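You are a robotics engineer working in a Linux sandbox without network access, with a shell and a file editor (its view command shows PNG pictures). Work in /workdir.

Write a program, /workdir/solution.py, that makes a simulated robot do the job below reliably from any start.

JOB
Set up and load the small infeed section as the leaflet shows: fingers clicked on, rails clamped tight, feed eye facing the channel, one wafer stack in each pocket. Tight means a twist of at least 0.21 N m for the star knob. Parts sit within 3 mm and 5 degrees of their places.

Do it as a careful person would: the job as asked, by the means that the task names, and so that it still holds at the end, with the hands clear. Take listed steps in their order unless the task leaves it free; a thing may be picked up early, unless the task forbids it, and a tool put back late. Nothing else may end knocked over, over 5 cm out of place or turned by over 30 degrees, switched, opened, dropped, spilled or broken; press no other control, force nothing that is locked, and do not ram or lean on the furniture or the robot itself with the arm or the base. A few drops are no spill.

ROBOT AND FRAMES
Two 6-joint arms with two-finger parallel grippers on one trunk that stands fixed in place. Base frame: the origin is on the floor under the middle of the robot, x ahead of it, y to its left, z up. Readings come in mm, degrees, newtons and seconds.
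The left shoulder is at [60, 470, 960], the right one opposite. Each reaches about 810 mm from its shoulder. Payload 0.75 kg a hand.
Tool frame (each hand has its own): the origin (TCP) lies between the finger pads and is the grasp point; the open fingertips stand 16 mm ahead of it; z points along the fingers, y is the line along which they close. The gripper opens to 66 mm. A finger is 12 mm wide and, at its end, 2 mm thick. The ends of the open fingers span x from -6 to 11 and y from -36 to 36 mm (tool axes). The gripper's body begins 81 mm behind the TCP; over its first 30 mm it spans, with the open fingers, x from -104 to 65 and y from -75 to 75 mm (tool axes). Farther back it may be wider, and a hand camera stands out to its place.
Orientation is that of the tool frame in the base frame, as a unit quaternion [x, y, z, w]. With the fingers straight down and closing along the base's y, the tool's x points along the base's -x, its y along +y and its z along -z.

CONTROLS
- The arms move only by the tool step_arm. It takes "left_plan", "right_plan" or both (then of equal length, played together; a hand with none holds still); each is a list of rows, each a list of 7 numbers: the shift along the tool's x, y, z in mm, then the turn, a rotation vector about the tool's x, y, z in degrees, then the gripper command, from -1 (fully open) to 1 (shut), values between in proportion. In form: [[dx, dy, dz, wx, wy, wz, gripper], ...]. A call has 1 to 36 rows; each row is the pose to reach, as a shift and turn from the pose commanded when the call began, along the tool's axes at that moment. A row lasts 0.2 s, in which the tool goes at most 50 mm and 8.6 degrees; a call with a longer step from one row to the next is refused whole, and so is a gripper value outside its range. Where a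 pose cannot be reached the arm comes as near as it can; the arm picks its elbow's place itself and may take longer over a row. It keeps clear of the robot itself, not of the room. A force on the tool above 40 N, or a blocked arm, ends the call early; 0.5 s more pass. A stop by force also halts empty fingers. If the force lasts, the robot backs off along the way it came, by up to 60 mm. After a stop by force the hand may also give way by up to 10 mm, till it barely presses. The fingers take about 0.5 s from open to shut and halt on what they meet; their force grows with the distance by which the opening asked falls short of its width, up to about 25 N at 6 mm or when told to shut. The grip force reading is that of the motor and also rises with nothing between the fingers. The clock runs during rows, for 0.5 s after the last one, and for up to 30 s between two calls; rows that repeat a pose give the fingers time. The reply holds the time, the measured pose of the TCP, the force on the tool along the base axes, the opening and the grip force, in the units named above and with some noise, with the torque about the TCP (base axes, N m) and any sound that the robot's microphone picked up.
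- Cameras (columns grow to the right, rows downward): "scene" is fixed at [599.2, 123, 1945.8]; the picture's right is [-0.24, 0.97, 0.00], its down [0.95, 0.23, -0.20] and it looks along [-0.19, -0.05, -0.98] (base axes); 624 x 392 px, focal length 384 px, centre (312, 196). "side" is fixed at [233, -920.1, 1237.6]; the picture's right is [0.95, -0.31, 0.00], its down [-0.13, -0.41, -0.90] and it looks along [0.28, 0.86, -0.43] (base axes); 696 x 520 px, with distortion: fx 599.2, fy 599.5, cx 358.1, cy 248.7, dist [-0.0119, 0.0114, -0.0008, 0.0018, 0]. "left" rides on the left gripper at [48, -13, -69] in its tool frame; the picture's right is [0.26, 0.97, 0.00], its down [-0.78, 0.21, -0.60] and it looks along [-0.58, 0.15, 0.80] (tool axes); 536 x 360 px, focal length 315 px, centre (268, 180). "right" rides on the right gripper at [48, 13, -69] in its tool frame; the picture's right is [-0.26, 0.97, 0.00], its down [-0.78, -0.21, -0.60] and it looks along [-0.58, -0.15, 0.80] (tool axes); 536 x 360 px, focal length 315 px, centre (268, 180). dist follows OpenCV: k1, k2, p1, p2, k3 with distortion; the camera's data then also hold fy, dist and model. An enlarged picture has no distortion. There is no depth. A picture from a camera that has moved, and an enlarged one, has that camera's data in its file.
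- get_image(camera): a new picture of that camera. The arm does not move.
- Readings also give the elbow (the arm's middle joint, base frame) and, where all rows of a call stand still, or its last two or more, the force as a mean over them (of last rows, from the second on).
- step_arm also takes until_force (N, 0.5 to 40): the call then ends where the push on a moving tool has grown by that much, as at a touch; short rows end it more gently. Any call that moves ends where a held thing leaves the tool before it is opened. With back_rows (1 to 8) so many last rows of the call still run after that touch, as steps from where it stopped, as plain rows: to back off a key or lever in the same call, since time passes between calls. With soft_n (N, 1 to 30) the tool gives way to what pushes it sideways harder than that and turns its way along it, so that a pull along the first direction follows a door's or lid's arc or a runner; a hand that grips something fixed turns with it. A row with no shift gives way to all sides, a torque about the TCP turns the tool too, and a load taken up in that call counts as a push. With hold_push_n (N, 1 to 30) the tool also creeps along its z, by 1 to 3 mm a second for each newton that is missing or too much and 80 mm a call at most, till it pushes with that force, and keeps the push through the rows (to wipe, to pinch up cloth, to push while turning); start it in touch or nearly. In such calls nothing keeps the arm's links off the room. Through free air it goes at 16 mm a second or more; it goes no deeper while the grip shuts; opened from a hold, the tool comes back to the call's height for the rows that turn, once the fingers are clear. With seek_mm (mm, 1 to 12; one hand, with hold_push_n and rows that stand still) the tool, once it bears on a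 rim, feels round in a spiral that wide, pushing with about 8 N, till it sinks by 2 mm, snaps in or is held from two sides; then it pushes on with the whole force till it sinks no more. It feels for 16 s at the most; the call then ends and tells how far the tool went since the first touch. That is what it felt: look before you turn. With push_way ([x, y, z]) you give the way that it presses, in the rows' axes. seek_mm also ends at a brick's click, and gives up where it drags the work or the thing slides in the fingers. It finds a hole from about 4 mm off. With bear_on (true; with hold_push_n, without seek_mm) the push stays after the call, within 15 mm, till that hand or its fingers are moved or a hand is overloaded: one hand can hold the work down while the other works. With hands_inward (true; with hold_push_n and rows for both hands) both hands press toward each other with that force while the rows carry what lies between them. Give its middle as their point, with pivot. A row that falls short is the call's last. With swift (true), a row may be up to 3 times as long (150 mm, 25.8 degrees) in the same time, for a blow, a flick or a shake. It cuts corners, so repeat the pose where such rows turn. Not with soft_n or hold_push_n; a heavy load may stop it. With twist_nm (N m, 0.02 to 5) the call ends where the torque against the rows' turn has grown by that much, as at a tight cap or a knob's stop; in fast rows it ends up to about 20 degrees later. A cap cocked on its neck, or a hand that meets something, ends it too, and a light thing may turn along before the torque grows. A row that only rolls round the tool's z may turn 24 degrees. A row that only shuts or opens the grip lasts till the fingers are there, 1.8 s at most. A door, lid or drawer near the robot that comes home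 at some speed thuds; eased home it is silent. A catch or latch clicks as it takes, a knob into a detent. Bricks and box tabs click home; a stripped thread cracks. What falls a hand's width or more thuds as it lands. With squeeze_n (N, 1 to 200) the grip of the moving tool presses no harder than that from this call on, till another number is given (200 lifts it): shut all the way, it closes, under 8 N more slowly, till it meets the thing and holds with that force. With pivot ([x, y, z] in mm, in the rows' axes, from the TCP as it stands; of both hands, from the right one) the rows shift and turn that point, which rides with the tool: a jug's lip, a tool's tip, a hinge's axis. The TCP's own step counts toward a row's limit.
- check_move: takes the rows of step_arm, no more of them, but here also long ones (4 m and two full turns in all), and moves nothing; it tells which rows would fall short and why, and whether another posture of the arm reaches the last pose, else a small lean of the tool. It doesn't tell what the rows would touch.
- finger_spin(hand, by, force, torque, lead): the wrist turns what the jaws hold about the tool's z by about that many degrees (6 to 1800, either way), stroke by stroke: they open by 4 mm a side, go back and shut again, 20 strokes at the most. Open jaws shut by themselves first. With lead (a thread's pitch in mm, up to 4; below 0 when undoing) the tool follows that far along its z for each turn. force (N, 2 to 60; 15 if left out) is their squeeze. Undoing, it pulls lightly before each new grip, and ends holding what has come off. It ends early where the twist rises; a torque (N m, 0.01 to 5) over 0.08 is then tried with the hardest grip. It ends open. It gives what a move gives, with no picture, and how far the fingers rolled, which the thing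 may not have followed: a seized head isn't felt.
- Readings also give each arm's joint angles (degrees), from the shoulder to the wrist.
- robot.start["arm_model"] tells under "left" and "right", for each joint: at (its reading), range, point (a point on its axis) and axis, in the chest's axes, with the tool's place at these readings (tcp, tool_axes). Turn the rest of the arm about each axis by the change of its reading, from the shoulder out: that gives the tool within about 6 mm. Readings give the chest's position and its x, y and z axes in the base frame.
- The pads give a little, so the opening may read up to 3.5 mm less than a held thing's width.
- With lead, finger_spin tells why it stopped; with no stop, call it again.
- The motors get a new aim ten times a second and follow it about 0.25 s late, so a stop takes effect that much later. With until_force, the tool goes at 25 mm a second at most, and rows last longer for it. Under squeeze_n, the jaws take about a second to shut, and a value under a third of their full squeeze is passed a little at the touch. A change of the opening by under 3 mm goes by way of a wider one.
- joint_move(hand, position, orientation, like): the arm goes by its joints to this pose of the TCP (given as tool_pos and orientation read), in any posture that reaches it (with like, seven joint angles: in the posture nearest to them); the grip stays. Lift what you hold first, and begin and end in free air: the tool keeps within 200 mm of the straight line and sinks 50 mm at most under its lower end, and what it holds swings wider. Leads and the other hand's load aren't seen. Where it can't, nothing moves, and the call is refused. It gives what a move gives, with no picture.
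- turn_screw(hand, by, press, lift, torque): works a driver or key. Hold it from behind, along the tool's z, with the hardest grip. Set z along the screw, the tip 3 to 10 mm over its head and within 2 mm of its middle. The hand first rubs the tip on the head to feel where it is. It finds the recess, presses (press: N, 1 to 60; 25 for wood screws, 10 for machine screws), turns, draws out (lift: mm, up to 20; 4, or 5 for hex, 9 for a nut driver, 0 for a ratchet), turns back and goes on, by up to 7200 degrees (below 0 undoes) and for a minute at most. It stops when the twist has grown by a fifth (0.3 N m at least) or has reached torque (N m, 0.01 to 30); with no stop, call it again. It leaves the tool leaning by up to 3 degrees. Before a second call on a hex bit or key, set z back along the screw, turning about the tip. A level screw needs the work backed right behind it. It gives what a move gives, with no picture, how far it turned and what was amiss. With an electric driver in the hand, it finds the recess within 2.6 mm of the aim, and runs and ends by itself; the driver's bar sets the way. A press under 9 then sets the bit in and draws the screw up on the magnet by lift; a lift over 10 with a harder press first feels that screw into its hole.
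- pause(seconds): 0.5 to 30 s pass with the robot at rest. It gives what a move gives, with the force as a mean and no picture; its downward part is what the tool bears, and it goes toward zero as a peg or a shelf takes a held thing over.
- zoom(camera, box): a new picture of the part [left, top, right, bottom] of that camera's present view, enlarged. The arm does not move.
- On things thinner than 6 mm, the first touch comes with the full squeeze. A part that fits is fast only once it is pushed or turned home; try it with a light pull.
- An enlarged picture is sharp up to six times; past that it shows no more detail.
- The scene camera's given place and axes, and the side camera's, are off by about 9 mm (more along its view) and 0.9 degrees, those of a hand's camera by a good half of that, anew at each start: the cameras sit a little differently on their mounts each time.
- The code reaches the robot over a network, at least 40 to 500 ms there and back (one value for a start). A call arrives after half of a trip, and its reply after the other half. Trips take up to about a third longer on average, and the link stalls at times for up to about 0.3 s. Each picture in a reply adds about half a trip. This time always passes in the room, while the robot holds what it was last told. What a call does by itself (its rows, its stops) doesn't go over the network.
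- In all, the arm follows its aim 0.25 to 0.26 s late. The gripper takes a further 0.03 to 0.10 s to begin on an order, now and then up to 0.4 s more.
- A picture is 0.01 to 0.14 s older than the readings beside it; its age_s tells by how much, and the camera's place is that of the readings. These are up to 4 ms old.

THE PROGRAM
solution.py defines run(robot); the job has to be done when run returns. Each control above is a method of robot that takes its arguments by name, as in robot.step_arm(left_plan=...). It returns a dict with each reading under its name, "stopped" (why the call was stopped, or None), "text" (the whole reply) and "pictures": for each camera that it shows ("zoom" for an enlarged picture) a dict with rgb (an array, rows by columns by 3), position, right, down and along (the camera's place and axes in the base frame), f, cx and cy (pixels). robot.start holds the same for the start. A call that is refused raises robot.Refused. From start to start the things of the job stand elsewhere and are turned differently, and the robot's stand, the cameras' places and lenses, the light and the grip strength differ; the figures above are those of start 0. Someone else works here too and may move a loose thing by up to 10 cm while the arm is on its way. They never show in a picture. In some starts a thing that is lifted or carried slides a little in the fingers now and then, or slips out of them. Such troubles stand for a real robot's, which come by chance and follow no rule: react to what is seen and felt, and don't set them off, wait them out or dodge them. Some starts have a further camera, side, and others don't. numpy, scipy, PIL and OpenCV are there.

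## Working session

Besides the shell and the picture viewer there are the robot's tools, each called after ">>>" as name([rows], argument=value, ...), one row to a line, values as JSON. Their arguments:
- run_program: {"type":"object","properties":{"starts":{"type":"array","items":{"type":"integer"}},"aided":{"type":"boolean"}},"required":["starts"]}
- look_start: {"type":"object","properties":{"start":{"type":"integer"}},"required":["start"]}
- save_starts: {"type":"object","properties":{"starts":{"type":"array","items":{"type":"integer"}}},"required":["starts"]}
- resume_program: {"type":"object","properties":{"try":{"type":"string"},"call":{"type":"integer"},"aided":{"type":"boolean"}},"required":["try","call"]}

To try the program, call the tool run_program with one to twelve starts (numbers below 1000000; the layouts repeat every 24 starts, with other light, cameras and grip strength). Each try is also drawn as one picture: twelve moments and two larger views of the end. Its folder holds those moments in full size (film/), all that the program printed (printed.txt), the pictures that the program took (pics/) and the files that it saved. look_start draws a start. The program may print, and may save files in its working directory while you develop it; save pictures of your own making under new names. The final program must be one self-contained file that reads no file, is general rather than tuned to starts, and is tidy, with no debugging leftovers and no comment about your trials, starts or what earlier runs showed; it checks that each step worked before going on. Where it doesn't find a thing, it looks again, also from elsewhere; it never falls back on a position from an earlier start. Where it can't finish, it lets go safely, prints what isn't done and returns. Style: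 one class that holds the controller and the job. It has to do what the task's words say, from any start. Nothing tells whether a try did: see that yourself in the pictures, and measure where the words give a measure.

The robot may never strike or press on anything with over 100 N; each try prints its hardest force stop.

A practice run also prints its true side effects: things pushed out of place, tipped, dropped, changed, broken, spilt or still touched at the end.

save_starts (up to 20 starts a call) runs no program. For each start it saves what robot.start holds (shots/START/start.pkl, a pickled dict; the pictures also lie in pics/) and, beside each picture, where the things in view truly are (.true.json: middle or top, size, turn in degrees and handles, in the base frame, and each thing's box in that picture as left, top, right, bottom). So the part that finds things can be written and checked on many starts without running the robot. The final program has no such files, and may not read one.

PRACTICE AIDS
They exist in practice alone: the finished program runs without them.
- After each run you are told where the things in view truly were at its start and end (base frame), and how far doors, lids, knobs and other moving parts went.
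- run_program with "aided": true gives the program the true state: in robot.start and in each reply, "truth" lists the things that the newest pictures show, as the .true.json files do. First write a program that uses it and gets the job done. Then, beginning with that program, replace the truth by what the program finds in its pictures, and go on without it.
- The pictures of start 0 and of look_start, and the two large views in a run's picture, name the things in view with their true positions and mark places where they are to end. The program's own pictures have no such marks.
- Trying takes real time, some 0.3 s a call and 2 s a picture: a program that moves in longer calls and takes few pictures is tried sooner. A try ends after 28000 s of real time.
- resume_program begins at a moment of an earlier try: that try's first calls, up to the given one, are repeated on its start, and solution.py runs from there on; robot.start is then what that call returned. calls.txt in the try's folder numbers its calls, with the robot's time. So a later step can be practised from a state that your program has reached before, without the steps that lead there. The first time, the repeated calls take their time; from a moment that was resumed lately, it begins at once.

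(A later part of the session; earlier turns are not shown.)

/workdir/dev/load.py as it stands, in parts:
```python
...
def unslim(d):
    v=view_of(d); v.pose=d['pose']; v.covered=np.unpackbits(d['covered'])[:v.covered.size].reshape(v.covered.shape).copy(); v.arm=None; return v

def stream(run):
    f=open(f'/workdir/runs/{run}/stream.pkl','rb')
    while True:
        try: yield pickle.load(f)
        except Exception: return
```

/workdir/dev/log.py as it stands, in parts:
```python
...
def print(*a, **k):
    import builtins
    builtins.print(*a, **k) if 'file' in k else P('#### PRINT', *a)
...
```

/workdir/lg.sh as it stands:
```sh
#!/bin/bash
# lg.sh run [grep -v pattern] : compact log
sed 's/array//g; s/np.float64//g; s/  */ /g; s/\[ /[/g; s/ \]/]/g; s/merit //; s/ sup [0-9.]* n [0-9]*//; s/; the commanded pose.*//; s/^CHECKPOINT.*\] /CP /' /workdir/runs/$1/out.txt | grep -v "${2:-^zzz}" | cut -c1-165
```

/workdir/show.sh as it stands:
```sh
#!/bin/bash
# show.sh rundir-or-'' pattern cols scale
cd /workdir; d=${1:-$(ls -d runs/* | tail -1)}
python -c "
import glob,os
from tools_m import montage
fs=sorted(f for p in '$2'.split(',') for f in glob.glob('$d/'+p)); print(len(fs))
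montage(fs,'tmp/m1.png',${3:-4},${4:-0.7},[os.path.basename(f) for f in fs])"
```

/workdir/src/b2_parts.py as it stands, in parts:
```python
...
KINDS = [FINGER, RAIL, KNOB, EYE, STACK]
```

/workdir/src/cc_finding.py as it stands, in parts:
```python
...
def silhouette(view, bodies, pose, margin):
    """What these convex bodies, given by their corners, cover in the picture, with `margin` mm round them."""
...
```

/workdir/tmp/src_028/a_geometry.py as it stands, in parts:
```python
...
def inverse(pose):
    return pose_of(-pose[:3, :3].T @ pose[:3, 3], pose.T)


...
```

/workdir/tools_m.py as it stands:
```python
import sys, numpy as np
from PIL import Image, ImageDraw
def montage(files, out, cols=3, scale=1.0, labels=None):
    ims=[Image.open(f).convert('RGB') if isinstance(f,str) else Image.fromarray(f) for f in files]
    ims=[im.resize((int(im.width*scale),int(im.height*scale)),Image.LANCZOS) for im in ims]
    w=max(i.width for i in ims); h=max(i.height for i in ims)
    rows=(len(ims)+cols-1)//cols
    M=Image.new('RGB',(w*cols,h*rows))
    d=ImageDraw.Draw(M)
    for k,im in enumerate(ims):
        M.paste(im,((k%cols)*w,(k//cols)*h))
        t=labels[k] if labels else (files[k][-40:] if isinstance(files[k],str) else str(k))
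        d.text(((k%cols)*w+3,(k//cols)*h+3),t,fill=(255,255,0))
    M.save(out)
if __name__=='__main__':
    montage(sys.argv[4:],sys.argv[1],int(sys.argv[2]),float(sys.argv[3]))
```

```bash
cd /workdir; for s in 0 5 29; do echo == $s; ./lg.sh 044_start$s | grep -E "PRINT|SLIP|LAY|LAID|heard|Trace|stopped" | grep -v "slipped out" | cut -c1-150; done; echo; ./lg.sh 044_start24 | sed -n '/^bed/,$p' | grep -v rail_grips | cut -c1-210 | head -70
```

```text
== 0
 ! [129 283] ['heard: snap']
SLIP right [150 334]
#### PRINT Trying again: the rail is no longer where it was
LAY BACK [228 520]
 ! [240 546] ['stopped in row 8 (left hand): the force on the tool passed its limit at 40 N (the readings are from after the stop)
LAID [253 572]
== 5
 ! [143 327] ['heard: snap']
SLIP right [162 375]
== 29
 ! [124 270] ['heard: snap']
SLIP right [144 321]
#### PRINT Trying again: the rail is no longer where it was
LAY BACK [222 471]
LAID [239 509]

bed [87 201] [607. 33.8 740.] yaw 0.3 tilt 0.0 leaflet [128.16 -37.21 -0.25] [([0.4 , 0.5 , -0.77, -2.1 , 1.17, 2.98]), ([0.57, 0.02, -0.15, -0.85, -1.26, -2.59])]
 ROUTE [87 201] finger [522. 20. 764.] left tilt 36 head -2 w 14.5 [1. -2. 23.] -> None [417. -96. 764.] tilt 36 head -55 [5.87 2.11]
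 locate v027 l finger True 0.85 [521.7 19.6 764.1] yaw -111.1 tilt 0.1 moved [-0.4 -0.3 -0.1] TRUE d [1.7 3.6 0.1] 0.9 t0 
 take [97 230] [(9.0, 21.2, ([-0.2, -0.2, -0.6, 0.1, -0.1, -0.1]))]
 ! [98 232] ['stopped in row 8 (left hand): the held thing left the tool
#### PRINT the finger slipped out of the left hand
 withdraw [101 236] [0.0] [(28.5, 29.1)]
 locate v029 l finger False 0.41 [504.2 4.6 747.5] yaw 105.0 tilt 90.0 moved [0. 0. 0.] TRUE d [6.2 -2.4 -9.5] 15.0 t65 
 scan v028 [104 240] left [369. 109. 960.] missing [1, 0, 0, 0, 0] cpu 4.9
 locate v031 l finger True 0.64 [504.1 10.4 749.] yaw 90.2 tilt 92.8 moved [3.9 -0.2 1.5] TRUE d [6.1 3.4 -8.] 0.2 t65 
 scan v030 [107 249] left [303. 5. 943.] missing [0, 0, 0, 0, 0] cpu 1.0
 locate v033 l finger False 0.56 [500.2 10.6 747.5] yaw 90.0 tilt 90.0 moved [0. 0. 0.] TRUE d [2.2 3.6 -9.5] 0.0 t65 
 scan v032 [110 258] left [463. -22. 978.] missing [1, 0, 0, 0, 0] cpu 2.6
 locate v035 l finger False 0.53 [502.2 8.6 747.5] yaw 90.0 tilt 90.0 moved [0. 0. 0.] TRUE d [4.2 1.6 -9.5] 0.0 t65 
 scan v034 [113 264] left [464. 43. 980.] missing [1, 0, 0, 0, 0] cpu 2.2
 scan v036 [115 272] left [574. 280. 1067.] missing [1, 0, 0, 0, 0] cpu 2.3
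 locate v038 l finger False 0.41 [321.2 -20.4 749.5] yaw -90.0 tilt 100.8 moved [0. 0. 0.] 
 locate v039 l finger False 0.26 [321.2 -6.4 749.5] yaw -90.0 tilt 100.8 moved [0. 0. 0.] 
 locate v040 l finger False 0.51 [501.2 11.6 747.5] yaw 90.0 tilt 90.0 moved [0. 0. 0.] TRUE d [3.2 4.6 -9.5] 0.0 t65 
 scan v037 [120 279] left [373. -64. 1059.] missing [1, 0, 0, 0, 0] cpu 4.0
 scan v041 [123 295] right [379. -377. 1060.] missing [1, 0, 0, 0, 0] cpu 0.7
 locate v043 r finger False 0.18 [701.2 -566.4 764.4] yaw 135.0 tilt 0.0 moved [0. 0. 0.] 
 scan v042 [126 300] right [530. -439. 1060.] missing [1, 0, 0, 0, 0] cpu 1.9
 locate v045 r finger False 0.58 [497.2 17.6 747.5] yaw 75.0 tilt 90.0 moved [0. 0. 0.] TRUE d [-0.8 10.6 -9.5] -15.0 t65 
 locate v046 r finger True 0.81 [606.4 -61.2 779.1] yaw 28.1 tilt 87.4 moved [-0.6 -0.2 -0.] 
 scan v044 [131 314] right [574. -195. 1056.] missing [0, 0, 0, 0, 0] cpu 4.4
 locate v047 r finger True 0.69 [606.4 -58.4 773.3] yaw 179.4 tilt 92.2 moved [0. 2.8 -5.9] 
 locate v048 r finger True 0.79 [605.9 -51.3 774.2] yaw 179.8 tilt 90.8 moved [-0.5 7.1 0.9] 
 locate v050 l finger False 0.36 [319.2 435.6 749.5] yaw -90.0 tilt 100.8 moved [0. 0. 0.] 
 locate v051 l finger False 0.37 [319.2 561.6 749.5] yaw -90.0 tilt 100.8 moved [0. 0. 0.] 
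 scan v049 [145 340] left [381. 255. 1058.] missing [1, 0, 0, 0, 0] cpu 3.5
 scan v052 [147 349] left [602. 364. 1041.] missing [1, 0, 0, 0, 0] cpu 0.5
 scan v053 [149 354] left [382. 140. 1064.] missing [1, 0, 0, 0, 0] cpu 3.9
 locate v055 l finger False 0.75 [501.2 3.6 747.5] yaw 105.0 tilt 90.0 moved [0. 0. 0.] TRUE d [3.2 -3.4 -9.5] 15.0 t65 
 scan v054 [154 368] left [674. 213. 1009.] missing [1, 0, 0, 0, 0] cpu 6.0
 locate v057 l finger False 0.28 [297.2 -470.4 749.5] yaw -105.0 tilt 100.8 moved [0. 0. 0.] 
 locate v058 l finger False 0.30 [323.2 -562.4 749.5] yaw -105.0 tilt 100.8 moved [0. 0. 0.] 
 scan v056 [159 379] left [457. -25. 973.] missing [1, 0, 0, 0, 0] cpu 3.3
 locate v060 l finger False 0.62 [501.2 -4.4 747.5] yaw 120.0 tilt 90.0 moved [0. 0. 0.] TRUE d [3.2 -11.4 -9.5] 30.0 t65 
 scan v059 [164 392] left [651. 464. 1030.] missing [1, 0, 0, 0, 0] cpu 4.3
 locate v062 r finger False 0.51 [321.2 -418.4 749.5] yaw -90.0 tilt 100.8 moved [0. 0. 0.] 
 scan v061 [169 407] right [322. -374. 1042.] missing [1, 0, 0, 0, 0] cpu 1.4
 scan v063 [171 416] right [573. -419. 1027.] missing [1, 0, 0, 0, 0] cpu 0.3
 locate v065 r finger False 0.64 [497.2 17.6 747.5] yaw 75.0 tilt 90.0 moved [0. 0. 0.] TRUE d [-0.8 10.6 -9.5] -15.0 t65 
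 locate v066 r finger True 0.64 [674.2 57.3 795.1] yaw -88.0 tilt 100.8 moved [-0.4 0. -0.] 
 scan v064 [175 422] right [680. -237. 1037.] missing [0, 0, 0, 0, 0] cpu 2.8
 locate v067 l finger False 0.03 [674.2 57.3 795.1] yaw -88.0 tilt 100.8 moved [0. 0. 0.] 
 locate v068 l finger False 0.17 [674.2 57.3 795.1] yaw -88.0 tilt 100.8 moved [0. 0. 0.] 
 scan v069 [184 451] left [410. 383. 1058.] missing [1, 0, 0, 0, 0] cpu 0.9
 locate v071 l finger False 0.25 [319.2 235.6 749.5] yaw -90.0 tilt 100.8 moved [0. 0. 0.] 
 locate v072 l finger False 0.33 [319.2 247.6 749.5] yaw -90.0 tilt 100.8 moved [0. 0. 0.] 
 locate v073 l finger True 0.64 [500.2 9. 747.7] yaw 91.8 tilt 88.6 moved [1. -0.6 0.2] TRUE d [2.2 2. -9.3] 1.8 t65 
 scan v070 [189 457] left [354. 35. 1059.] missing [0, 0, 0, 0, 0] cpu 2.0
 scan v074 [191 465] left [520. 445. 1065.] missing [1, 0, 0, 0, 0] cpu 0.8
 locate v076 l finger False 0.43 [323.2 -486.4 749.5] yaw -90.0 tilt 100.8 moved [0. 0. 0.] 
 locate v077 l finger False 0.32 [321.2 -200.4 749.5] yaw -90.0 tilt 100.8 moved [0. 0. 0.] 
 locate v078 l finger False 0.42 [321.2 -188.4 749.5] yaw -90.0 tilt 100.8 moved [0. 0. 0.] 
 locate v079 l finger False 0.31 [321.2 -70.4 749.5] yaw -90.0 tilt 100.8 moved [0. 0. 0.] 
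 locate v080 l finger False 0.32 [321.2 -56.4 749.5] yaw -90.0 tilt 100.8 moved [0. 0. 0.] 
 locate v081 l finger False 0.14 [417.2 -554.4 749.5] yaw -120.0 tilt 100.8 moved [0. 0. 0.] 
 locate v082 l finger False 0.24 [605.2 -566.4 764.4] yaw 120.0 tilt 0.0 moved [0. 0. 0.] 
 scan v075 [207 487] left [362. 26. 1026.] missing [1, 0, 0, 0, 0] cpu 5.8
 scan v083 [209 495] left [532. 533. 1057.] missing [1, 0, 0, 0, 0] cpu 1.6
 locate v085 l finger False 0.54 [500.7 2.9 749.5] yaw -150.0 tilt 100.8 moved [0. 0. 0.] TRUE d [2.7 -4.1 -7.5] -60.0 t65 
 scan v084 [212 500] left [465. 246. 1066.] missing [1, 0, 0, 0, 0] cpu 2.5
 scan v086 [215 512] right [375. -381. 1060.] missing [1, 0, 0, 0, 0] cpu 0.6
 locate v088 r finger False 0.15 [700.7 -567.1 764.4] yaw 135.0 tilt 0.0 moved [0. 0. 0.] 
 scan v087 [218 517] right [527. -438. 1061.] missing [1, 0, 0, 0, 0] cpu 1.1
 locate v090 r finger False 0.73 [496.7 16.9 747.5] yaw 75.0 tilt 90.0 moved [0. 0. 0.] TRUE d [-1.3 9.9 -9.5] -15.0 t65 
 scan v089 [221 526] right [679. -238. 1038.] missing [1, 0, 0, 0, 0] cpu 2.9
```

```bash
cd /workdir; for d in runs/0{21,28,34,35,38,39,42,43,44}_*; do n=$(grep -c "take \[" $d/out.txt); echo -n "$(basename $d)[$n]: "; grep -E "left the tool|slipped out|no longer where" $d/out.txt | sed -E 's/.*\[([0-9]+) [0-9]+\].*row ([0-9]+).*/@\1r\2/; s/.*the (\w+) slipped.*/\1/; s/.*the (\w+) is no longer.*/(\1 gone)/' | head -8 | tr '\n' ' '; echo; done | awk 'NF>1' | grep -v "^04[34]"; ls -d runs/0{28,34,35,38,42}_* | wc -l; ./show.sh runs/044_start24 'v029*,v031*,v045*,v055*,v046*,v048*' 3 0.8
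```

```text
021_start7[12]: @189r10 #### PRINT Trying again: a rail slipped out of the left hand 
028_start10[64]: #### PRINT Trying again: a finger is no longer where it was 
028_start12[46]: @1577r11 #### PRINT Trying again: a stack slipped out of the right hand 
028_start17[29]: @880r8 #### PRINT Trying again: a stack slipped out of the right hand 
028_start2[32]: #### PRINT Trying again: a knob is no longer where it was @895r9 #### PRINT Trying again: a stack slipped out of the right hand 
034_start13[30]: (eye gone) 
035_start10[13]: (rail gone) 
035_start19[30]: (knob gone) 
038_start24[23]: (knob gone) 
038_start25[29]: (eye gone) 
038_start29[18]: @392r12 rail (knob gone) 
038_start34[30]: @322r14 rail @349r11 rail @1177r18 stack 
038_start39[29]: (knob gone) 
038_start5[17]: (knob gone)    ! [1981 3796] ['stopped (right hand): the held thing left the tool; the commanded pose is now the measured one'] 
039_start24[3]: eye 
039_start77[3]: (eye gone) 
042_start26[29]: @993r8 stack 
042_start27[32]: @344r9 rail (knob gone) 
042_start28[31]: (knob gone) 
042_start48[32]: (knob gone) 
042_start53[30]: (stack gone) 
042_start96[137]: @343r15 rail (rail gone) 
42
6
```

View /workdir/tmp/m1.png

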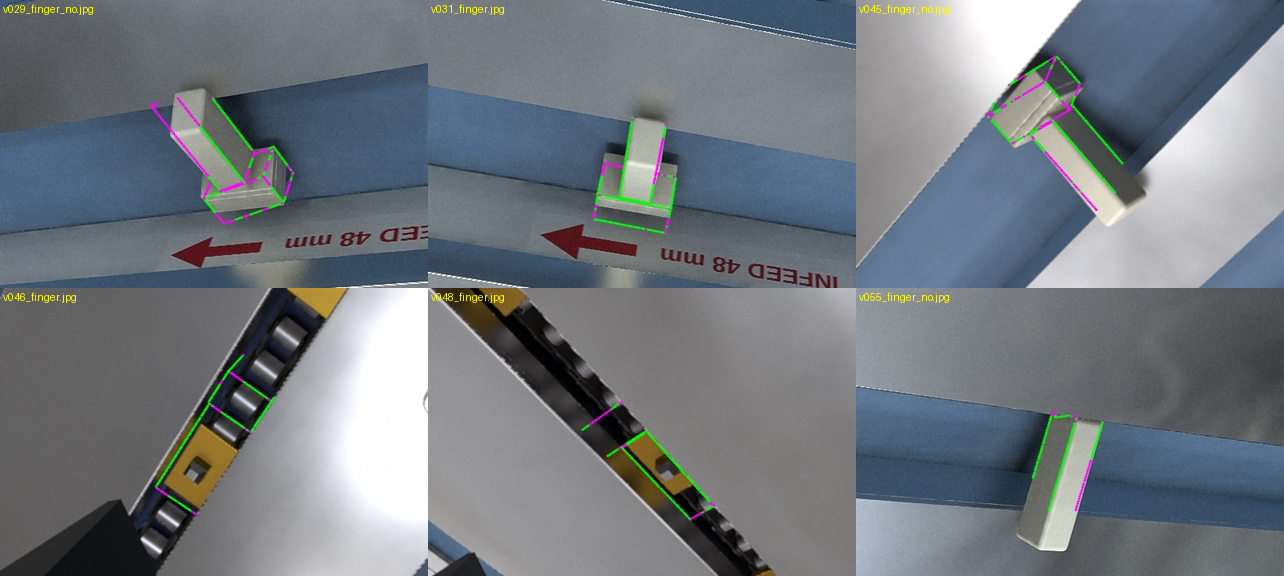

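```bash
cd /workdir && cat src/cc_finding.py; sed -n '/^def spread/,/^def rough_bed/p' src/c_vision.py; sed -n 1,60p dev/t32.py
```

```text
# ---------------------------------------------------------------------------- finding things in pictures

def ramp(value, low, high):
    return np.clip((value - low) / (high - low), 0, 1)


def silhouette(view, bodies, pose, margin):
    """What these convex bodies, given by their corners, cover in the picture, with `margin` mm round them."""
    mask = np.zeros(view.size[::-1], np.uint8)
    for corners in bodies:
        seen = apply(pose, corners)
        ahead, behind = seen[seen[:, 2] > 8][:, None], seen[seen[:, 2] <= 8]
        if len(ahead):
            cuts = ahead + (behind - ahead) * (ahead[..., 2:] - 8) / (ahead - behind)[..., 2:]
            hull = cv2.convexHull(pixels(view, np.r_[ahead[:, 0], cuts.reshape(-1, 3)]).astype(np.int32))
            cv2.fillConvexPoly(mask, hull, 1)
            cv2.polylines(mask, [hull], True, 1, int(2 * margin * view.f / np.linalg.norm(seen.mean(0))) + 1)
    return mask


def shown(view, points, bodies=()):
    """Which points, given in base axes, the picture shows."""
    seen = apply(inverse(view.pose), points)
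    return ((seen[:, 2] > 20) & (lookup(view.covered, pixels(view, seen), 1) == 0)
            & ~hidden(points, view.pose[:3, 3], bodies))


def tints(view):
    """How pale, dark, blue, red or like the table each pixel is, judged by the table's hue in that camera."""
    if "table" not in view.maps:
        r, g, b = np.moveaxis(np.log(cv2.GaussianBlur(view.rgb, (0, 0), 0.8) + 12) - view.hue, -1, 0)
        table = (abs(r - b) < 0.1) & (abs(b - g) < 0.07) & (g > np.log(75)) & (view.covered == 0)
        light = g - (np.median(g[table]) if table.mean() > 0.02 else np.log(125))
        grey, red, blue = ramp(r - b, 0.13, 0.28), ramp(r - g, 0.55, 0.8), ramp(b - g, 0.14, 0.26)
        other = 1 - np.maximum(red, blue)
        dark = ramp(-light, 0.3, 0.55) * np.maximum(grey, ramp(-light, 0.6, 0.8)) * other
        pale = np.maximum(grey, ramp(light, 0.4, 0.6)) * (1 - ramp(-light, 0.45, 0.7)) * other
        view.maps.update(pale=pale, dark=dark, blue=1 - other, red=red, table=other * (1 - np.maximum(pale, dark)))
    return view.maps


def fresh_colour(view, kind, things):
    """For each pixel: 1 for the part's colour where no known thing accounts for it, -1 for the bare table."""
    if things is not view.maps.get("things"):
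        view.maps.update(things=things, known=silhouette(view, things.corners, inverse(view.pose), 2.0))
    own, table = tints(view)[kind.tint], tints(view)["table"]
    return (own * (1 - view.maps["known"]) - table - 0.4 * (1 - own - table)) * (1 - view.covered)


def rough_bed(view):
    """The bed's middle to a few centimetres, by its yellow carriers and red post."""
    x, y = np.meshgrid(np.arange(200, 900, 2.0), np.arange(-700, 700, 2.0), indexing="ij")

    def colours(height):
        uv = pixels(view, apply(inverse(view.pose), np.dstack([x, y, np.full_like(x, TABLE + height)])))
        return np.moveaxis(cv2.remap(view.rgb, uv.astype(np.float32), None, cv2.INTER_LINEAR) + 12, -1, 0)

    def patch(image, size, at=(0, 0)):
        return np.roll(cv2.blur(image, (size[1] // 2 | 1, size[0] // 2 | 1)), [-int(a) // 2 for a in at], (0, 1))

    r, g, b = colours(40)
    yellow, blue = np.clip((np.minimum(r, 1.15 * g) - b) / r - 0.2, 0, 0.3), np.clip((b - r) / b - 0.08, 0, 0.15)
    r, g, b = colours(60)
    red = np.clip((r - np.maximum(g, b)) / r - 0.15, 0, 0.3)
    score = (sum(patch(yellow, (16, 26), (0, 78 * k)) for k in range(-3, 4)) + 3 * patch(red, (22, 28), (88, -40))
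             - 30 * patch(blue, (150, 520)))
    best = np.argmax(score)
    return shift(x.flat[best], y.flat[best], TABLE)


def grid(middle, half, step):
    """Points that cover a level rectangle."""
    x, y = np.meshgrid(*(np.arange(-(h // step), h // step + 1) * step for h in np.broadcast_to(half, 2)),
                       indexing="ij")
    return np.dstack([x, y, 0 * x]) + middle


def patches(view, kind, fresh, area):
    """Groups of spots, out of a 2 mm grid, over which the picture shows a lump of the part's colour."""
    uv = pixels(view, apply(inverse(view.pose), area + 0.6 * kind.rests[0][:3, 3]))
    own, width = lookup(fresh, uv).astype(np.float32), int(0.4 * np.ptp(kind.points, axis=0).min()) - 2
    core = cv2.blur(own, (width | 1,) * 2) > 0.55
    core &= cv2.blur(np.maximum(own, 0), (int(1.6 * kind.radius) | 1,) * 2) < 0.5
    count, labels = cv2.connectedComponents(cv2.dilate(core.astype(np.uint8), np.ones((9, 9))))
    groups = []
    for label in range(1, count):
        spots = area[labels == label]
        pieces = np.ceil((np.ptp(spots, axis=0) + 1) / 70)
        cells = ((spots - spots.min(0)) * pieces // (np.ptp(spots, axis=0) + 1)) @ [100, 1, 0]
        groups += [spots[cells == cell] for cell in np.unique(cells)]
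    return groups


def outline_scores(view, kind, fresh, spots, stance, slack, screens=()):
    """For a part in this stance at each spot, how well its edges and colour suit the picture, from -1 to 1."""
    middle = spots.mean(0)
    pose = inverse(view.pose) @ shift(*middle) @ stance
    points, way, outward = edge_points(view, kind.face, pose, screens, 70, whole=True)
    if len(points) < 10:
        return np.zeros(len(spots))
    offsets = ((spots - middle) @ view.pose[:3, :3])[:, None].astype(np.float32)
    inner, outer = flanks(kind, pose, points, outward, 0.8 * slack + 0.5)
    uv, inner, outer = (pixels(view, apply(pose, p).astype(np.float32) + offsets) for p in (points, inner, outer))
    normal = edge_lines(view, pose, points, way)[1]
    facing = np.rint(np.arctan2(normal[:, 1], normal[:, 0]) / RAD / 22.5).astype(int) % 8
    u, v = (np.clip(np.rint(uv[..., k]), 0, view.size[k] - 1).astype(int) for k in (0, 1))
    reach = 1.5 + 1.3 * slack * view.f / np.linalg.norm(pose[:3, 3])
    edges = (np.maximum(0, 1 - edge_distances(view)[facing, v, u] / reach) - 0.3) * (lookup(view.covered, uv, 1) == 0)
    colour = (lookup(fresh, inner).sum(1) - lookup(fresh, outer).sum(1)) / max(2 * inner.shape[1], 50)
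    return 0.7 * edges.sum(1) / max(len(points), 45) + 0.5 * colour


def flanks(kind, pose, points, outward, depth):
    """Points just inside and just outside the part's outline."""
    eye = inverse(pose)[:3, 3]
    outer = points + depth * outward
    free = outward.any(1) & ~hidden(2 * outer - eye, eye, kind.face.planes)
    return (points - depth * outward)[free], outer[free]


def likely_poses(sights, kind, spots, fallen=False, slack=2.0):
    """The best place for each stance of a part, best first. A sight is a view, its fresh colour and its screens."""
    found = []
    for number, rest in enumerate(kind.rests if fallen else kind.rests[:1]):
        for yaw in range(0, 180, 15) if number else kind.yaws:
            stance = turn("z", yaw) @ rest
            scores = sum(outline_scores(view, kind, fresh, spots, stance, slack, screens)
                         for view, fresh, screens in sights)
            found.append((scores.max(), shift(*spots[scores.argmax()]) @ stance))
    return sorted(found, key=lambda find: -find[0])


def is_upright(kind, pose):
    return (pose @ np.array(kind.turns))[:, 2, 2].max() > 0.95


def pose_doubt(part, guess):
    """The covariance of a part's pose round a guess of it."""
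    kind, level = part.kind, pose_of([0, 0, 0], inverse(guess))
    if kind is RAIL:
        return spread((12, 9, 2), (5, 0.3, 2.4)) if part.fallen else spread((4, 3, 0.8), (0.3, 0.1, 0.8))
    if kind is KNOB and part.place is not None:
        return spread((0.6, 0.6, 3), (0.5, 0.5, 14))
    if kind.clicks and part.place is not None:
        return spread((0.7, 0.7, 2), 2, shift(z=-kind.rests[0][2, 3]))
    lean = 0.3 if is_upright(kind, guess) else 5
    return spread((3, 3, 0.9 if kind is STACK else 1.5), (lean, lean, 8), level)


def judge(view, kind, fresh, fit, screens):
    """Gives a fit its merit: the edges that it meets, less the wrong colours inside and outside its outline."""
    fit.merit = 0.0
    if fit.count:
        points, _, outward = edge_points(view, kind.face, fit.pose, screens)
        inner, outer = (pixels(view, apply(fit.pose, flank)) for flank in flanks(kind, fit.pose, points, outward, 2.5))
        own, hollow, crowded = (marks.sum() / max(len(marks), 1) for marks in (
            lookup(tints(view)[kind.tint], inner), lookup(fresh, inner) < -0.6, lookup(fresh, outer) > 0.5))
        crosswise = fit.met[abs(fit.way[:, 0]) < 0.9]
        support = min(fit.support, 0.3 + crosswise.sum() / (len(crosswise) + 1)) if kind is RAIL else fit.support
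        fit.merit = (support - hollow - 0.5 * crowded - max(0, 0.5 - own)) * min(1.0, fit.count / 70)
    return fit


def clashes(part, things):
    """Whether the part would stand inside one of the things."""
    points = apply(part.pose, 0.7 * part.kind.points)
    return any((points @ planes[:, :3].T + planes[:, 3] < 0).all(1).mean() > 0.1 for planes in things.planes)


def turn_eye(view, part, things):
    """The eye's box looks alike in four ways; this takes the one that best suits where red was seen and not seen."""
    poses = [part.pose @ flip for flip in FLIPS]
    for k, pose in enumerate(poses):
        points = apply(pose, LENS)
        plain = shown(view, points, things.planes) * ramp(unit(view.pose[:3, 3] - points) @ pose[:3, 0], 0.15, 0.35)
        red = lookup(tints(view)["red"], pixels(view, apply(inverse(view.pose), points)))
        part.votes[k] += (plain * (2 * red - 0.6)).mean()
    best = np.argmax(part.votes + [(0.05 if part.fallen else 9) * round(pose[2, 2]) for pose in poses])
    part.pose, part.votes = poses[best], part.votes[np.arange(4) ^ best]


exec(open('/workdir/dev/t29.py').read().split("if __name__")[0])
def last_cp(d): return max(glob.glob(f'/workdir/runs/{d}/cp_*.pkl'),key=lambda f:int(f.split('_')[-1][:-4]))
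def gname(g): return 'x%.0f tilt %.0f head %.0f'%(apply(g.pose,PAD)[0],angle_between(g.pose[:3,2],-UP),heading(-g.pose[:,0]))
if __name__=='__main__':
  for d in ('028_start0','028_start9'):
    s=from_cp(last_cp(d)); print(d,s.bed[:3,3],[a.errors[:6] for a in s.arms])
    for part in s.loose(RAIL):
        for place in s.open_places(RAIL):
            ch=s.rail_grips(part,place); print(part.pose[:3,3],heading(part.pose[:,0]),place,[(round(c,1),gname(g)) for c,g in ch])
            for arm,flip in zip(s.arms,FLIPS[::3]):
                grips=[SimpleNamespace(pose=flip@g.pose,width=g.width,cost=g.cost) for g in RAIL.grips]
                for T in (part.pose,s.bed@RAIL.places[place]):
                    c=holds(arm,s.ground,RAIL,T,grips)[0]; g=grips[c.argmin()]; print('    ',arm.name,c.min().round(1),gname(g),s.joints_at(arm,T@g.pose).round())
  s=from_cp('runs/028_start9/cp_319.pkl'); part=min(s.loose(RAIL),key=lambda r:sum(c for c,_ in s.rail_grips(r,0))); ch=s.rail_grips(part,0)
  for arm,(c,g) in zip(s.arms,ch):
    T=s.bed@RAIL.places[0]@g.pose; print(gname(g),c,s.joints_at(arm,T).round())
    for op in (46,50,54):
        pts=apply(T,hand_points(arm.name,op)); print(op,[min((pts@pl[:,:3].T+pl[:,3]).max(1).min() for pl in placed(p.kind.shape,p.pose).planes).round(1) for p in s.parts if p.kind is FINGER],pose_costs(arm,s.ground,np.array([shift(z=-5)@T]),op,9))
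```

```bash
cd /workdir && sed -n '/^def refine/,$p' src/c_vision.py; grep -n -A6 "^def spread" src/*.py; sed -n 1,30p dev/t29.py | cut -c1-260; grep -ln "stream(" dev/*.py; cat dev/t48.py | cut -c1-250 | head -40
```

```text
def refine(view, shape, guess, cov, start=None, screens=(), reach=6.0, most=400):
    """Pulls the shape's edges onto those in the picture. Poses are in the camera's axes.

    The result holds the pose, the share of edge points that met an edge, and what the picture alone says
    about changes of that pose (`weight` and `pull`, the two sides of the normal equations).
    """
    pose, prior = guess if start is None else start, np.linalg.inv(cov)
    fit = SimpleNamespace(pose=pose, support=0.0, count=0, weight=np.zeros((6, 6)), pull=np.zeros(6), strain=0.0)
    for stage, width in enumerate(np.geomspace(max(reach, 2.5), 2.0, 7)):
        if stage % 2 == 0:
            points, way, outward = edge_points(view, shape, pose, screens, most)
        if len(points) < 8:
            return fit
        uv, normal, rates = edge_lines(view, pose, points, way)
        noise = np.hypot(0.5, shape.rough * np.linalg.norm(rates[:, :3], axis=1))
        width = max(width, 2.5 * float(np.median(noise)))
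        gap, strength = nearest_edges(view, uv, normal, width)
        gap = np.where(strength > 0, gap, 0)
        drift, change = between(guess, pose), np.zeros(6)
        for _ in range(4):
            miss = gap - rates @ change
            trust = strength / (1 + (miss / np.maximum(noise, width / 4)) ** 2) ** 2 / noise ** 2
            trust *= min(1.0, 40 / len(points))
            weight = rates.T @ (trust[:, None] * rates)
            change = np.linalg.solve(weight + prior, rates.T @ (trust * gap) - prior @ drift)
        pose = pose @ nudge(change)
    miss, drift = gap - rates @ change, between(guess, pose)
    met = (strength > 0) & (abs(miss) < 2 * noise)
    return SimpleNamespace(pose=pose, support=float(met.mean()), count=len(points), weight=weight,
                           pull=rates.T @ (trust * miss), strain=float(np.sqrt(drift @ prior @ drift)),
                           points=points, way=way, met=met)


def edge_distances(view):
    """For each of eight directions, every pixel's distance to the nearest edge that faces that way."""
    if "edges" not in view.maps:
        du, dv = view.slope[..., :3], view.slope[..., 3:]
        uu, vv, uv = (du * du).sum(-1), (dv * dv).sum(-1), (du * dv).sum(-1)
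        facing, size = 0.5 * np.arctan2(2 * uv, uu - vv), np.sqrt(uu + vv) * 100 / view.faint
        thin = cv2.Canny((size * np.cos(facing)).astype(np.int16), (size * np.sin(facing)).astype(np.int16),
                         130, 220, L2gradient=True) > 0
        view.maps["edges"] = np.stack([
            cv2.distanceTransform((~(thin & (abs(wrap(facing / RAD - 22.5 * k, 180)) < 22))).astype(np.uint8),
                                  cv2.DIST_L2, 3) for k in range(8)])
    return view.maps["edges"]


def search(view, shape, guess, cov, screens=(), tries=4, most=400):
    """Looks for the shape anywhere within the spread `cov` round the guess, and refines the best finds."""
    points, way, _ = edge_points(view, shape, guess, screens, 220)
    if len(points) < 8:
        return refine(view, shape, guess, cov, screens=screens)
    _, normal, rates = edge_lines(view, guess, points, way)
    blur = float(np.median(np.sqrt(((rates @ cov) * rates).sum(1))))
    if blur < 2.5:
        return refine(view, shape, guess, cov, screens=screens, most=most)
    facing = np.rint(np.arctan2(normal[:, 1], normal[:, 0]) / RAD / 22.5).astype(int) % 8
    distances, root = edge_distances(view), np.linalg.cholesky(cov)
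    dice = np.random.default_rng(0)

    def spots(draws):
        changes = draws @ root.T
        axes = guess[:3, :3] @ Rotation.from_rotvec(changes[:, 3:] * RAD).as_matrix()
        seen = points.astype(np.float32) @ axes.transpose(0, 2, 1).astype(np.float32)
        return pixels(view, seen + apply(guess, changes[:, :3])[:, None].astype(np.float32))

    draws = 1.15 * dice.standard_normal((2500, 6))
    finest = max(2.5, 0.6 * view.f / float(np.median(apply(guess, points)[:, 2])))
    for width in np.geomspace(max(0.6 * blur, finest), finest, 5):
        uv = spots(draws)
        u, v = (np.clip(np.rint(uv[..., k]), 0, view.size[k] - 1).astype(int) for k in (0, 1))
        lost = (abs(uv[..., 0] - u) > 1) | (abs(uv[..., 1] - v) > 1) | (view.covered[v, u] > 0)
        score = np.where(lost, 0.3, np.maximum(0, 1 - distances[facing, v, u] / width)).mean(1)
        order = np.argsort(0.002 * (draws ** 2).sum(1) - score)[:300]
        leaders, free = [], np.ones(len(order), bool)
        while free.any() and len(leaders) < 30:
            leaders.append(order[np.argmax(free)])
            free &= abs(uv[order] - uv[leaders[-1]]).mean((1, 2)) > 0.4 * width
        best = draws[leaders]
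        steps = dice.standard_normal((1200, 6)) * dice.uniform(0.1, 0.7, (1200, 1)) * width / blur
        draws = np.r_[best, best[(len(best) * dice.random(1200) ** 2).astype(int)] + steps]
    fits = [refine(view, shape, guess, cov, guess @ nudge(root @ draw), screens, 2.4 * finest, most)
            for draw in best[:tries]]
    return max(fits, key=lambda fit: fit.support - 0.003 * fit.strain ** 2)


src/a_geometry.py:91:def spread(mm, degrees, about=None):
src/a_geometry.py-92-    """Covariance of a pose; `about` is the frame, seen from that pose, in which it is given."""
src/a_geometry.py-93-    cov = np.diag(np.r_[np.broadcast_to(mm, 3), np.broadcast_to(degrees, 3)] ** 2.0)
src/a_geometry.py-94-    return cov if about is None else adjoint(about) @ cov @ adjoint(about).T
src/a_geometry.py-95-
src/a_geometry.py-96-
src/a_geometry.py-97-def heading(vector):
exec(open('/workdir/dev/load.py').read())
def from_cp(p):
    s=Infeed(SimpleNamespace(start=pickle.load(open('/workdir/shots/0/start.pkl','rb')))); s.robot=SimpleNamespace(n=0); restore(s,p); return s
if __name__=='__main__':
    s=from_cp('runs/021_start1/cp_422.pkl')
    part=min(s.loose(STACK),key=lambda p:np.linalg.norm(p.pose[:2,3]-[498,-342])); g=s.route(part,1); T=g.goal@g.grip.pose
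    print(apply(g.grip.pose,PAD),g.costs,T)
    for dz in (0,2):
        for dy in (0,1): print(dz,dy,pose_costs(g.arm,s.ground,np.array([shift(0,dy,dz)@T]*3),52+SLACKS))
dev/load.py
dev/t43.py
dev/t46.py
dev/t48.py
exec(open('/workdir/dev/t32.py').read().split("\nif __name")[0])
s0=from_cp('runs/042_start96/cp_327.pkl')
for r in s0.loose(RAIL):
    s0.ground=ground_of(s0.things(r)); print('before',r.pose[:3,3],[(round(c,1),gname(g)) for c,g in s0.rail_grips(r)])
berth=max(s0.loose(RAIL),key=lambda r:r.pose[0,3]).pose
s=from_cp('runs/042_start96/cp_386.pkl')
for r in s.loose(RAIL):
    s.ground=ground_of(s.things(r)); print(r.pose[:3,3],r.fallen,[(round(c,1),gname(g)) for c,g in s.rail_grips(r)])
    if r.fallen:
        c=[s.ways(RAIL,p,RAIL.rough_grips).costs for p in (r.pose,berth)]; h,k=np.unravel_index(sum(c).argmin(),c[0].shape); print(h,gname(RAIL.rough_grips[k]),c[0][h,k],c[1][h,k])
    o=s.obstacle(r)
    if o:
        try: print(o.pose[:3,3], s.route(o,None,r).goal[:3,3])
        except RuntimeError as e: print(e)
rail=[r for r in s.loose(RAIL) if r.fallen][0]
for d in stream('042_start96'):
    if d.get('kind')=='rail' and d['what']=='zoom' and 62<d['n']<359:
        v=unslim(d); v.hue=d['hue']; rail.pose=d['guess']; things=s.things(rail); fresh=fresh_colour(v,RAIL,things); scr=s.screens(v,rail,things)
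        f=judge(v,RAIL,fresh,search(v,RAIL.shape,inverse(v.pose)@rail.pose,pose_doubt(rail,rail.pose),scr),scr); T=v.pose@f.pose
        print(d['n'],d['hand'],round(f.merit,2),T[:3,3].round(1),heading(T[:,0]).round(1),angle_between(T[:3,2],UP).round(1))
```

```bash
cd /workdir && cat dev/load.py | cut -c1-250; cat > dev/t49.py <<'E'
exec(open('/workdir/dev/t32.py').read().split("\nif __name")[0])
for run in ('044_start24','042_start26','042_start33','042_start48'):
  n={}
  for d in stream(run):
    if d['what']=='zoom' and (d['kind'] in('stack','finger') and d['ok'] ):
        key=(d['kind'],d['n'] in (46,48) and run=='044_start24'); n[key]=n.get(key,0)+1
        if n[key]>2: continue
        v=unslim(d); v.hue=d['hue']; k={k.name:k for k in KINDS}[d['kind']]
        m=silhouette(v,k.shape.corners,inverse(v.pose)@d['guess'],0)>0
        r,g,b=np.moveaxis(np.log(cv2.GaussianBlur(v.rgb,(0,0),.8)+12)-v.hue,-1,0)
        print(run,d['n'],d['kind'],np.percentile((r-b)[m],[10,50,75,90,97]).round(2),np.percentile((g-b)[m],[10,50,75,90,97]).round(2))
E
python dev/t49.py
```

```text
import pickle,time,sys,glob,os
for f in sorted(glob.glob('/workdir/src/a*.py'))+['/workdir/src/b_arm.py','/workdir/src/b2_parts.py']+sorted(glob.glob('/workdir/src/c*.py')): exec(compile(open(f).read(),f,'exec'))
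exec(compile(''.join(open(f).read() for f in sorted(glob.glob('/workdir/src/[de]*.py'))),'cls','exec'))
sys.path[:0]=['/workdir','/workdir/dev']
from tools_m import montage
exec(open('/workdir/dev/debug.py').read().replace("open('out.txt', 'w')","sys.stdout"))
def unslim(d):
    v=view_of(d); v.pose=d['pose']; v.covered=np.unpackbits(d['covered'])[:v.covered.size].reshape(v.covered.shape).copy(); v.arm=None; return v

def stream(run):
    f=open(f'/workdir/runs/{run}/stream.pkl','rb')
    while True:
        try: yield pickle.load(f)
        except Exception: return
044_start24 3 stack [0.32 0.35 0.38 0.42 0.43] [0.15 0.16 0.18 0.2  0.21]
044_start24 4 stack [0.32 0.35 0.39 0.41 0.43] [0.15 0.16 0.18 0.2  0.2 ]
044_start24 15 finger [0.32 0.42 0.47 0.48 0.49] [0.17 0.22 0.26 0.27 0.27]
044_start24 16 finger [0.29 0.44 0.47 0.49 0.5 ] [0.15 0.24 0.26 0.27 0.28]
044_start24 46 finger [-0.07  0.39  1.45  1.51  1.52] [-0.14  0.18  1.03  1.08  1.09]
044_start24 48 finger [0.33 0.39 0.45 1.38 1.53] [0.14 0.18 0.2  0.94 1.08]
042_start26 4 stack [0.22 0.32 0.34 0.35 0.36] [0.08 0.14 0.16 0.16 0.16]
042_start26 5 stack [0.31 0.35 0.36 0.42 0.44] [0.14 0.16 0.16 0.2  0.21]
042_start26 14 finger [0.19 0.41 0.42 0.46 0.47] [0.09 0.22 0.23 0.25 0.26]
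042_start26 15 finger [0.22 0.42 0.48 0.5  0.53] [0.12 0.23 0.27 0.28 0.3 ]
042_start33 3 stack [0.34 0.36 0.38 0.44 0.46] [0.15 0.17 0.17 0.21 0.22]
042_start33 4 stack [0.27 0.28 0.29 0.31 0.32] [0.12 0.13 0.13 0.14 0.15]
042_start33 12 finger [0.33 0.46 0.49 0.51 0.53] [0.17 0.25 0.27 0.28 0.3 ]
042_start33 18 finger [0.26 0.43 0.46 0.48 0.51] [0.14 0.24 0.25 0.26 0.28]
042_start48 4 stack [0.32 0.35 0.38 0.42 0.44] [0.15 0.17 0.18 0.2  0.21]
042_start48 5 stack [0.29 0.34 0.35 0.39 0.43] [0.13 0.16 0.17 0.18 0.21]
042_start48 16 finger [0.32 0.44 0.49 0.5  0.51] [0.16 0.24 0.27 0.27 0.28]
042_start48 17 finger [0.3  0.47 0.49 0.5  0.52] [0.16 0.25 0.27 0.28 0.29]
```

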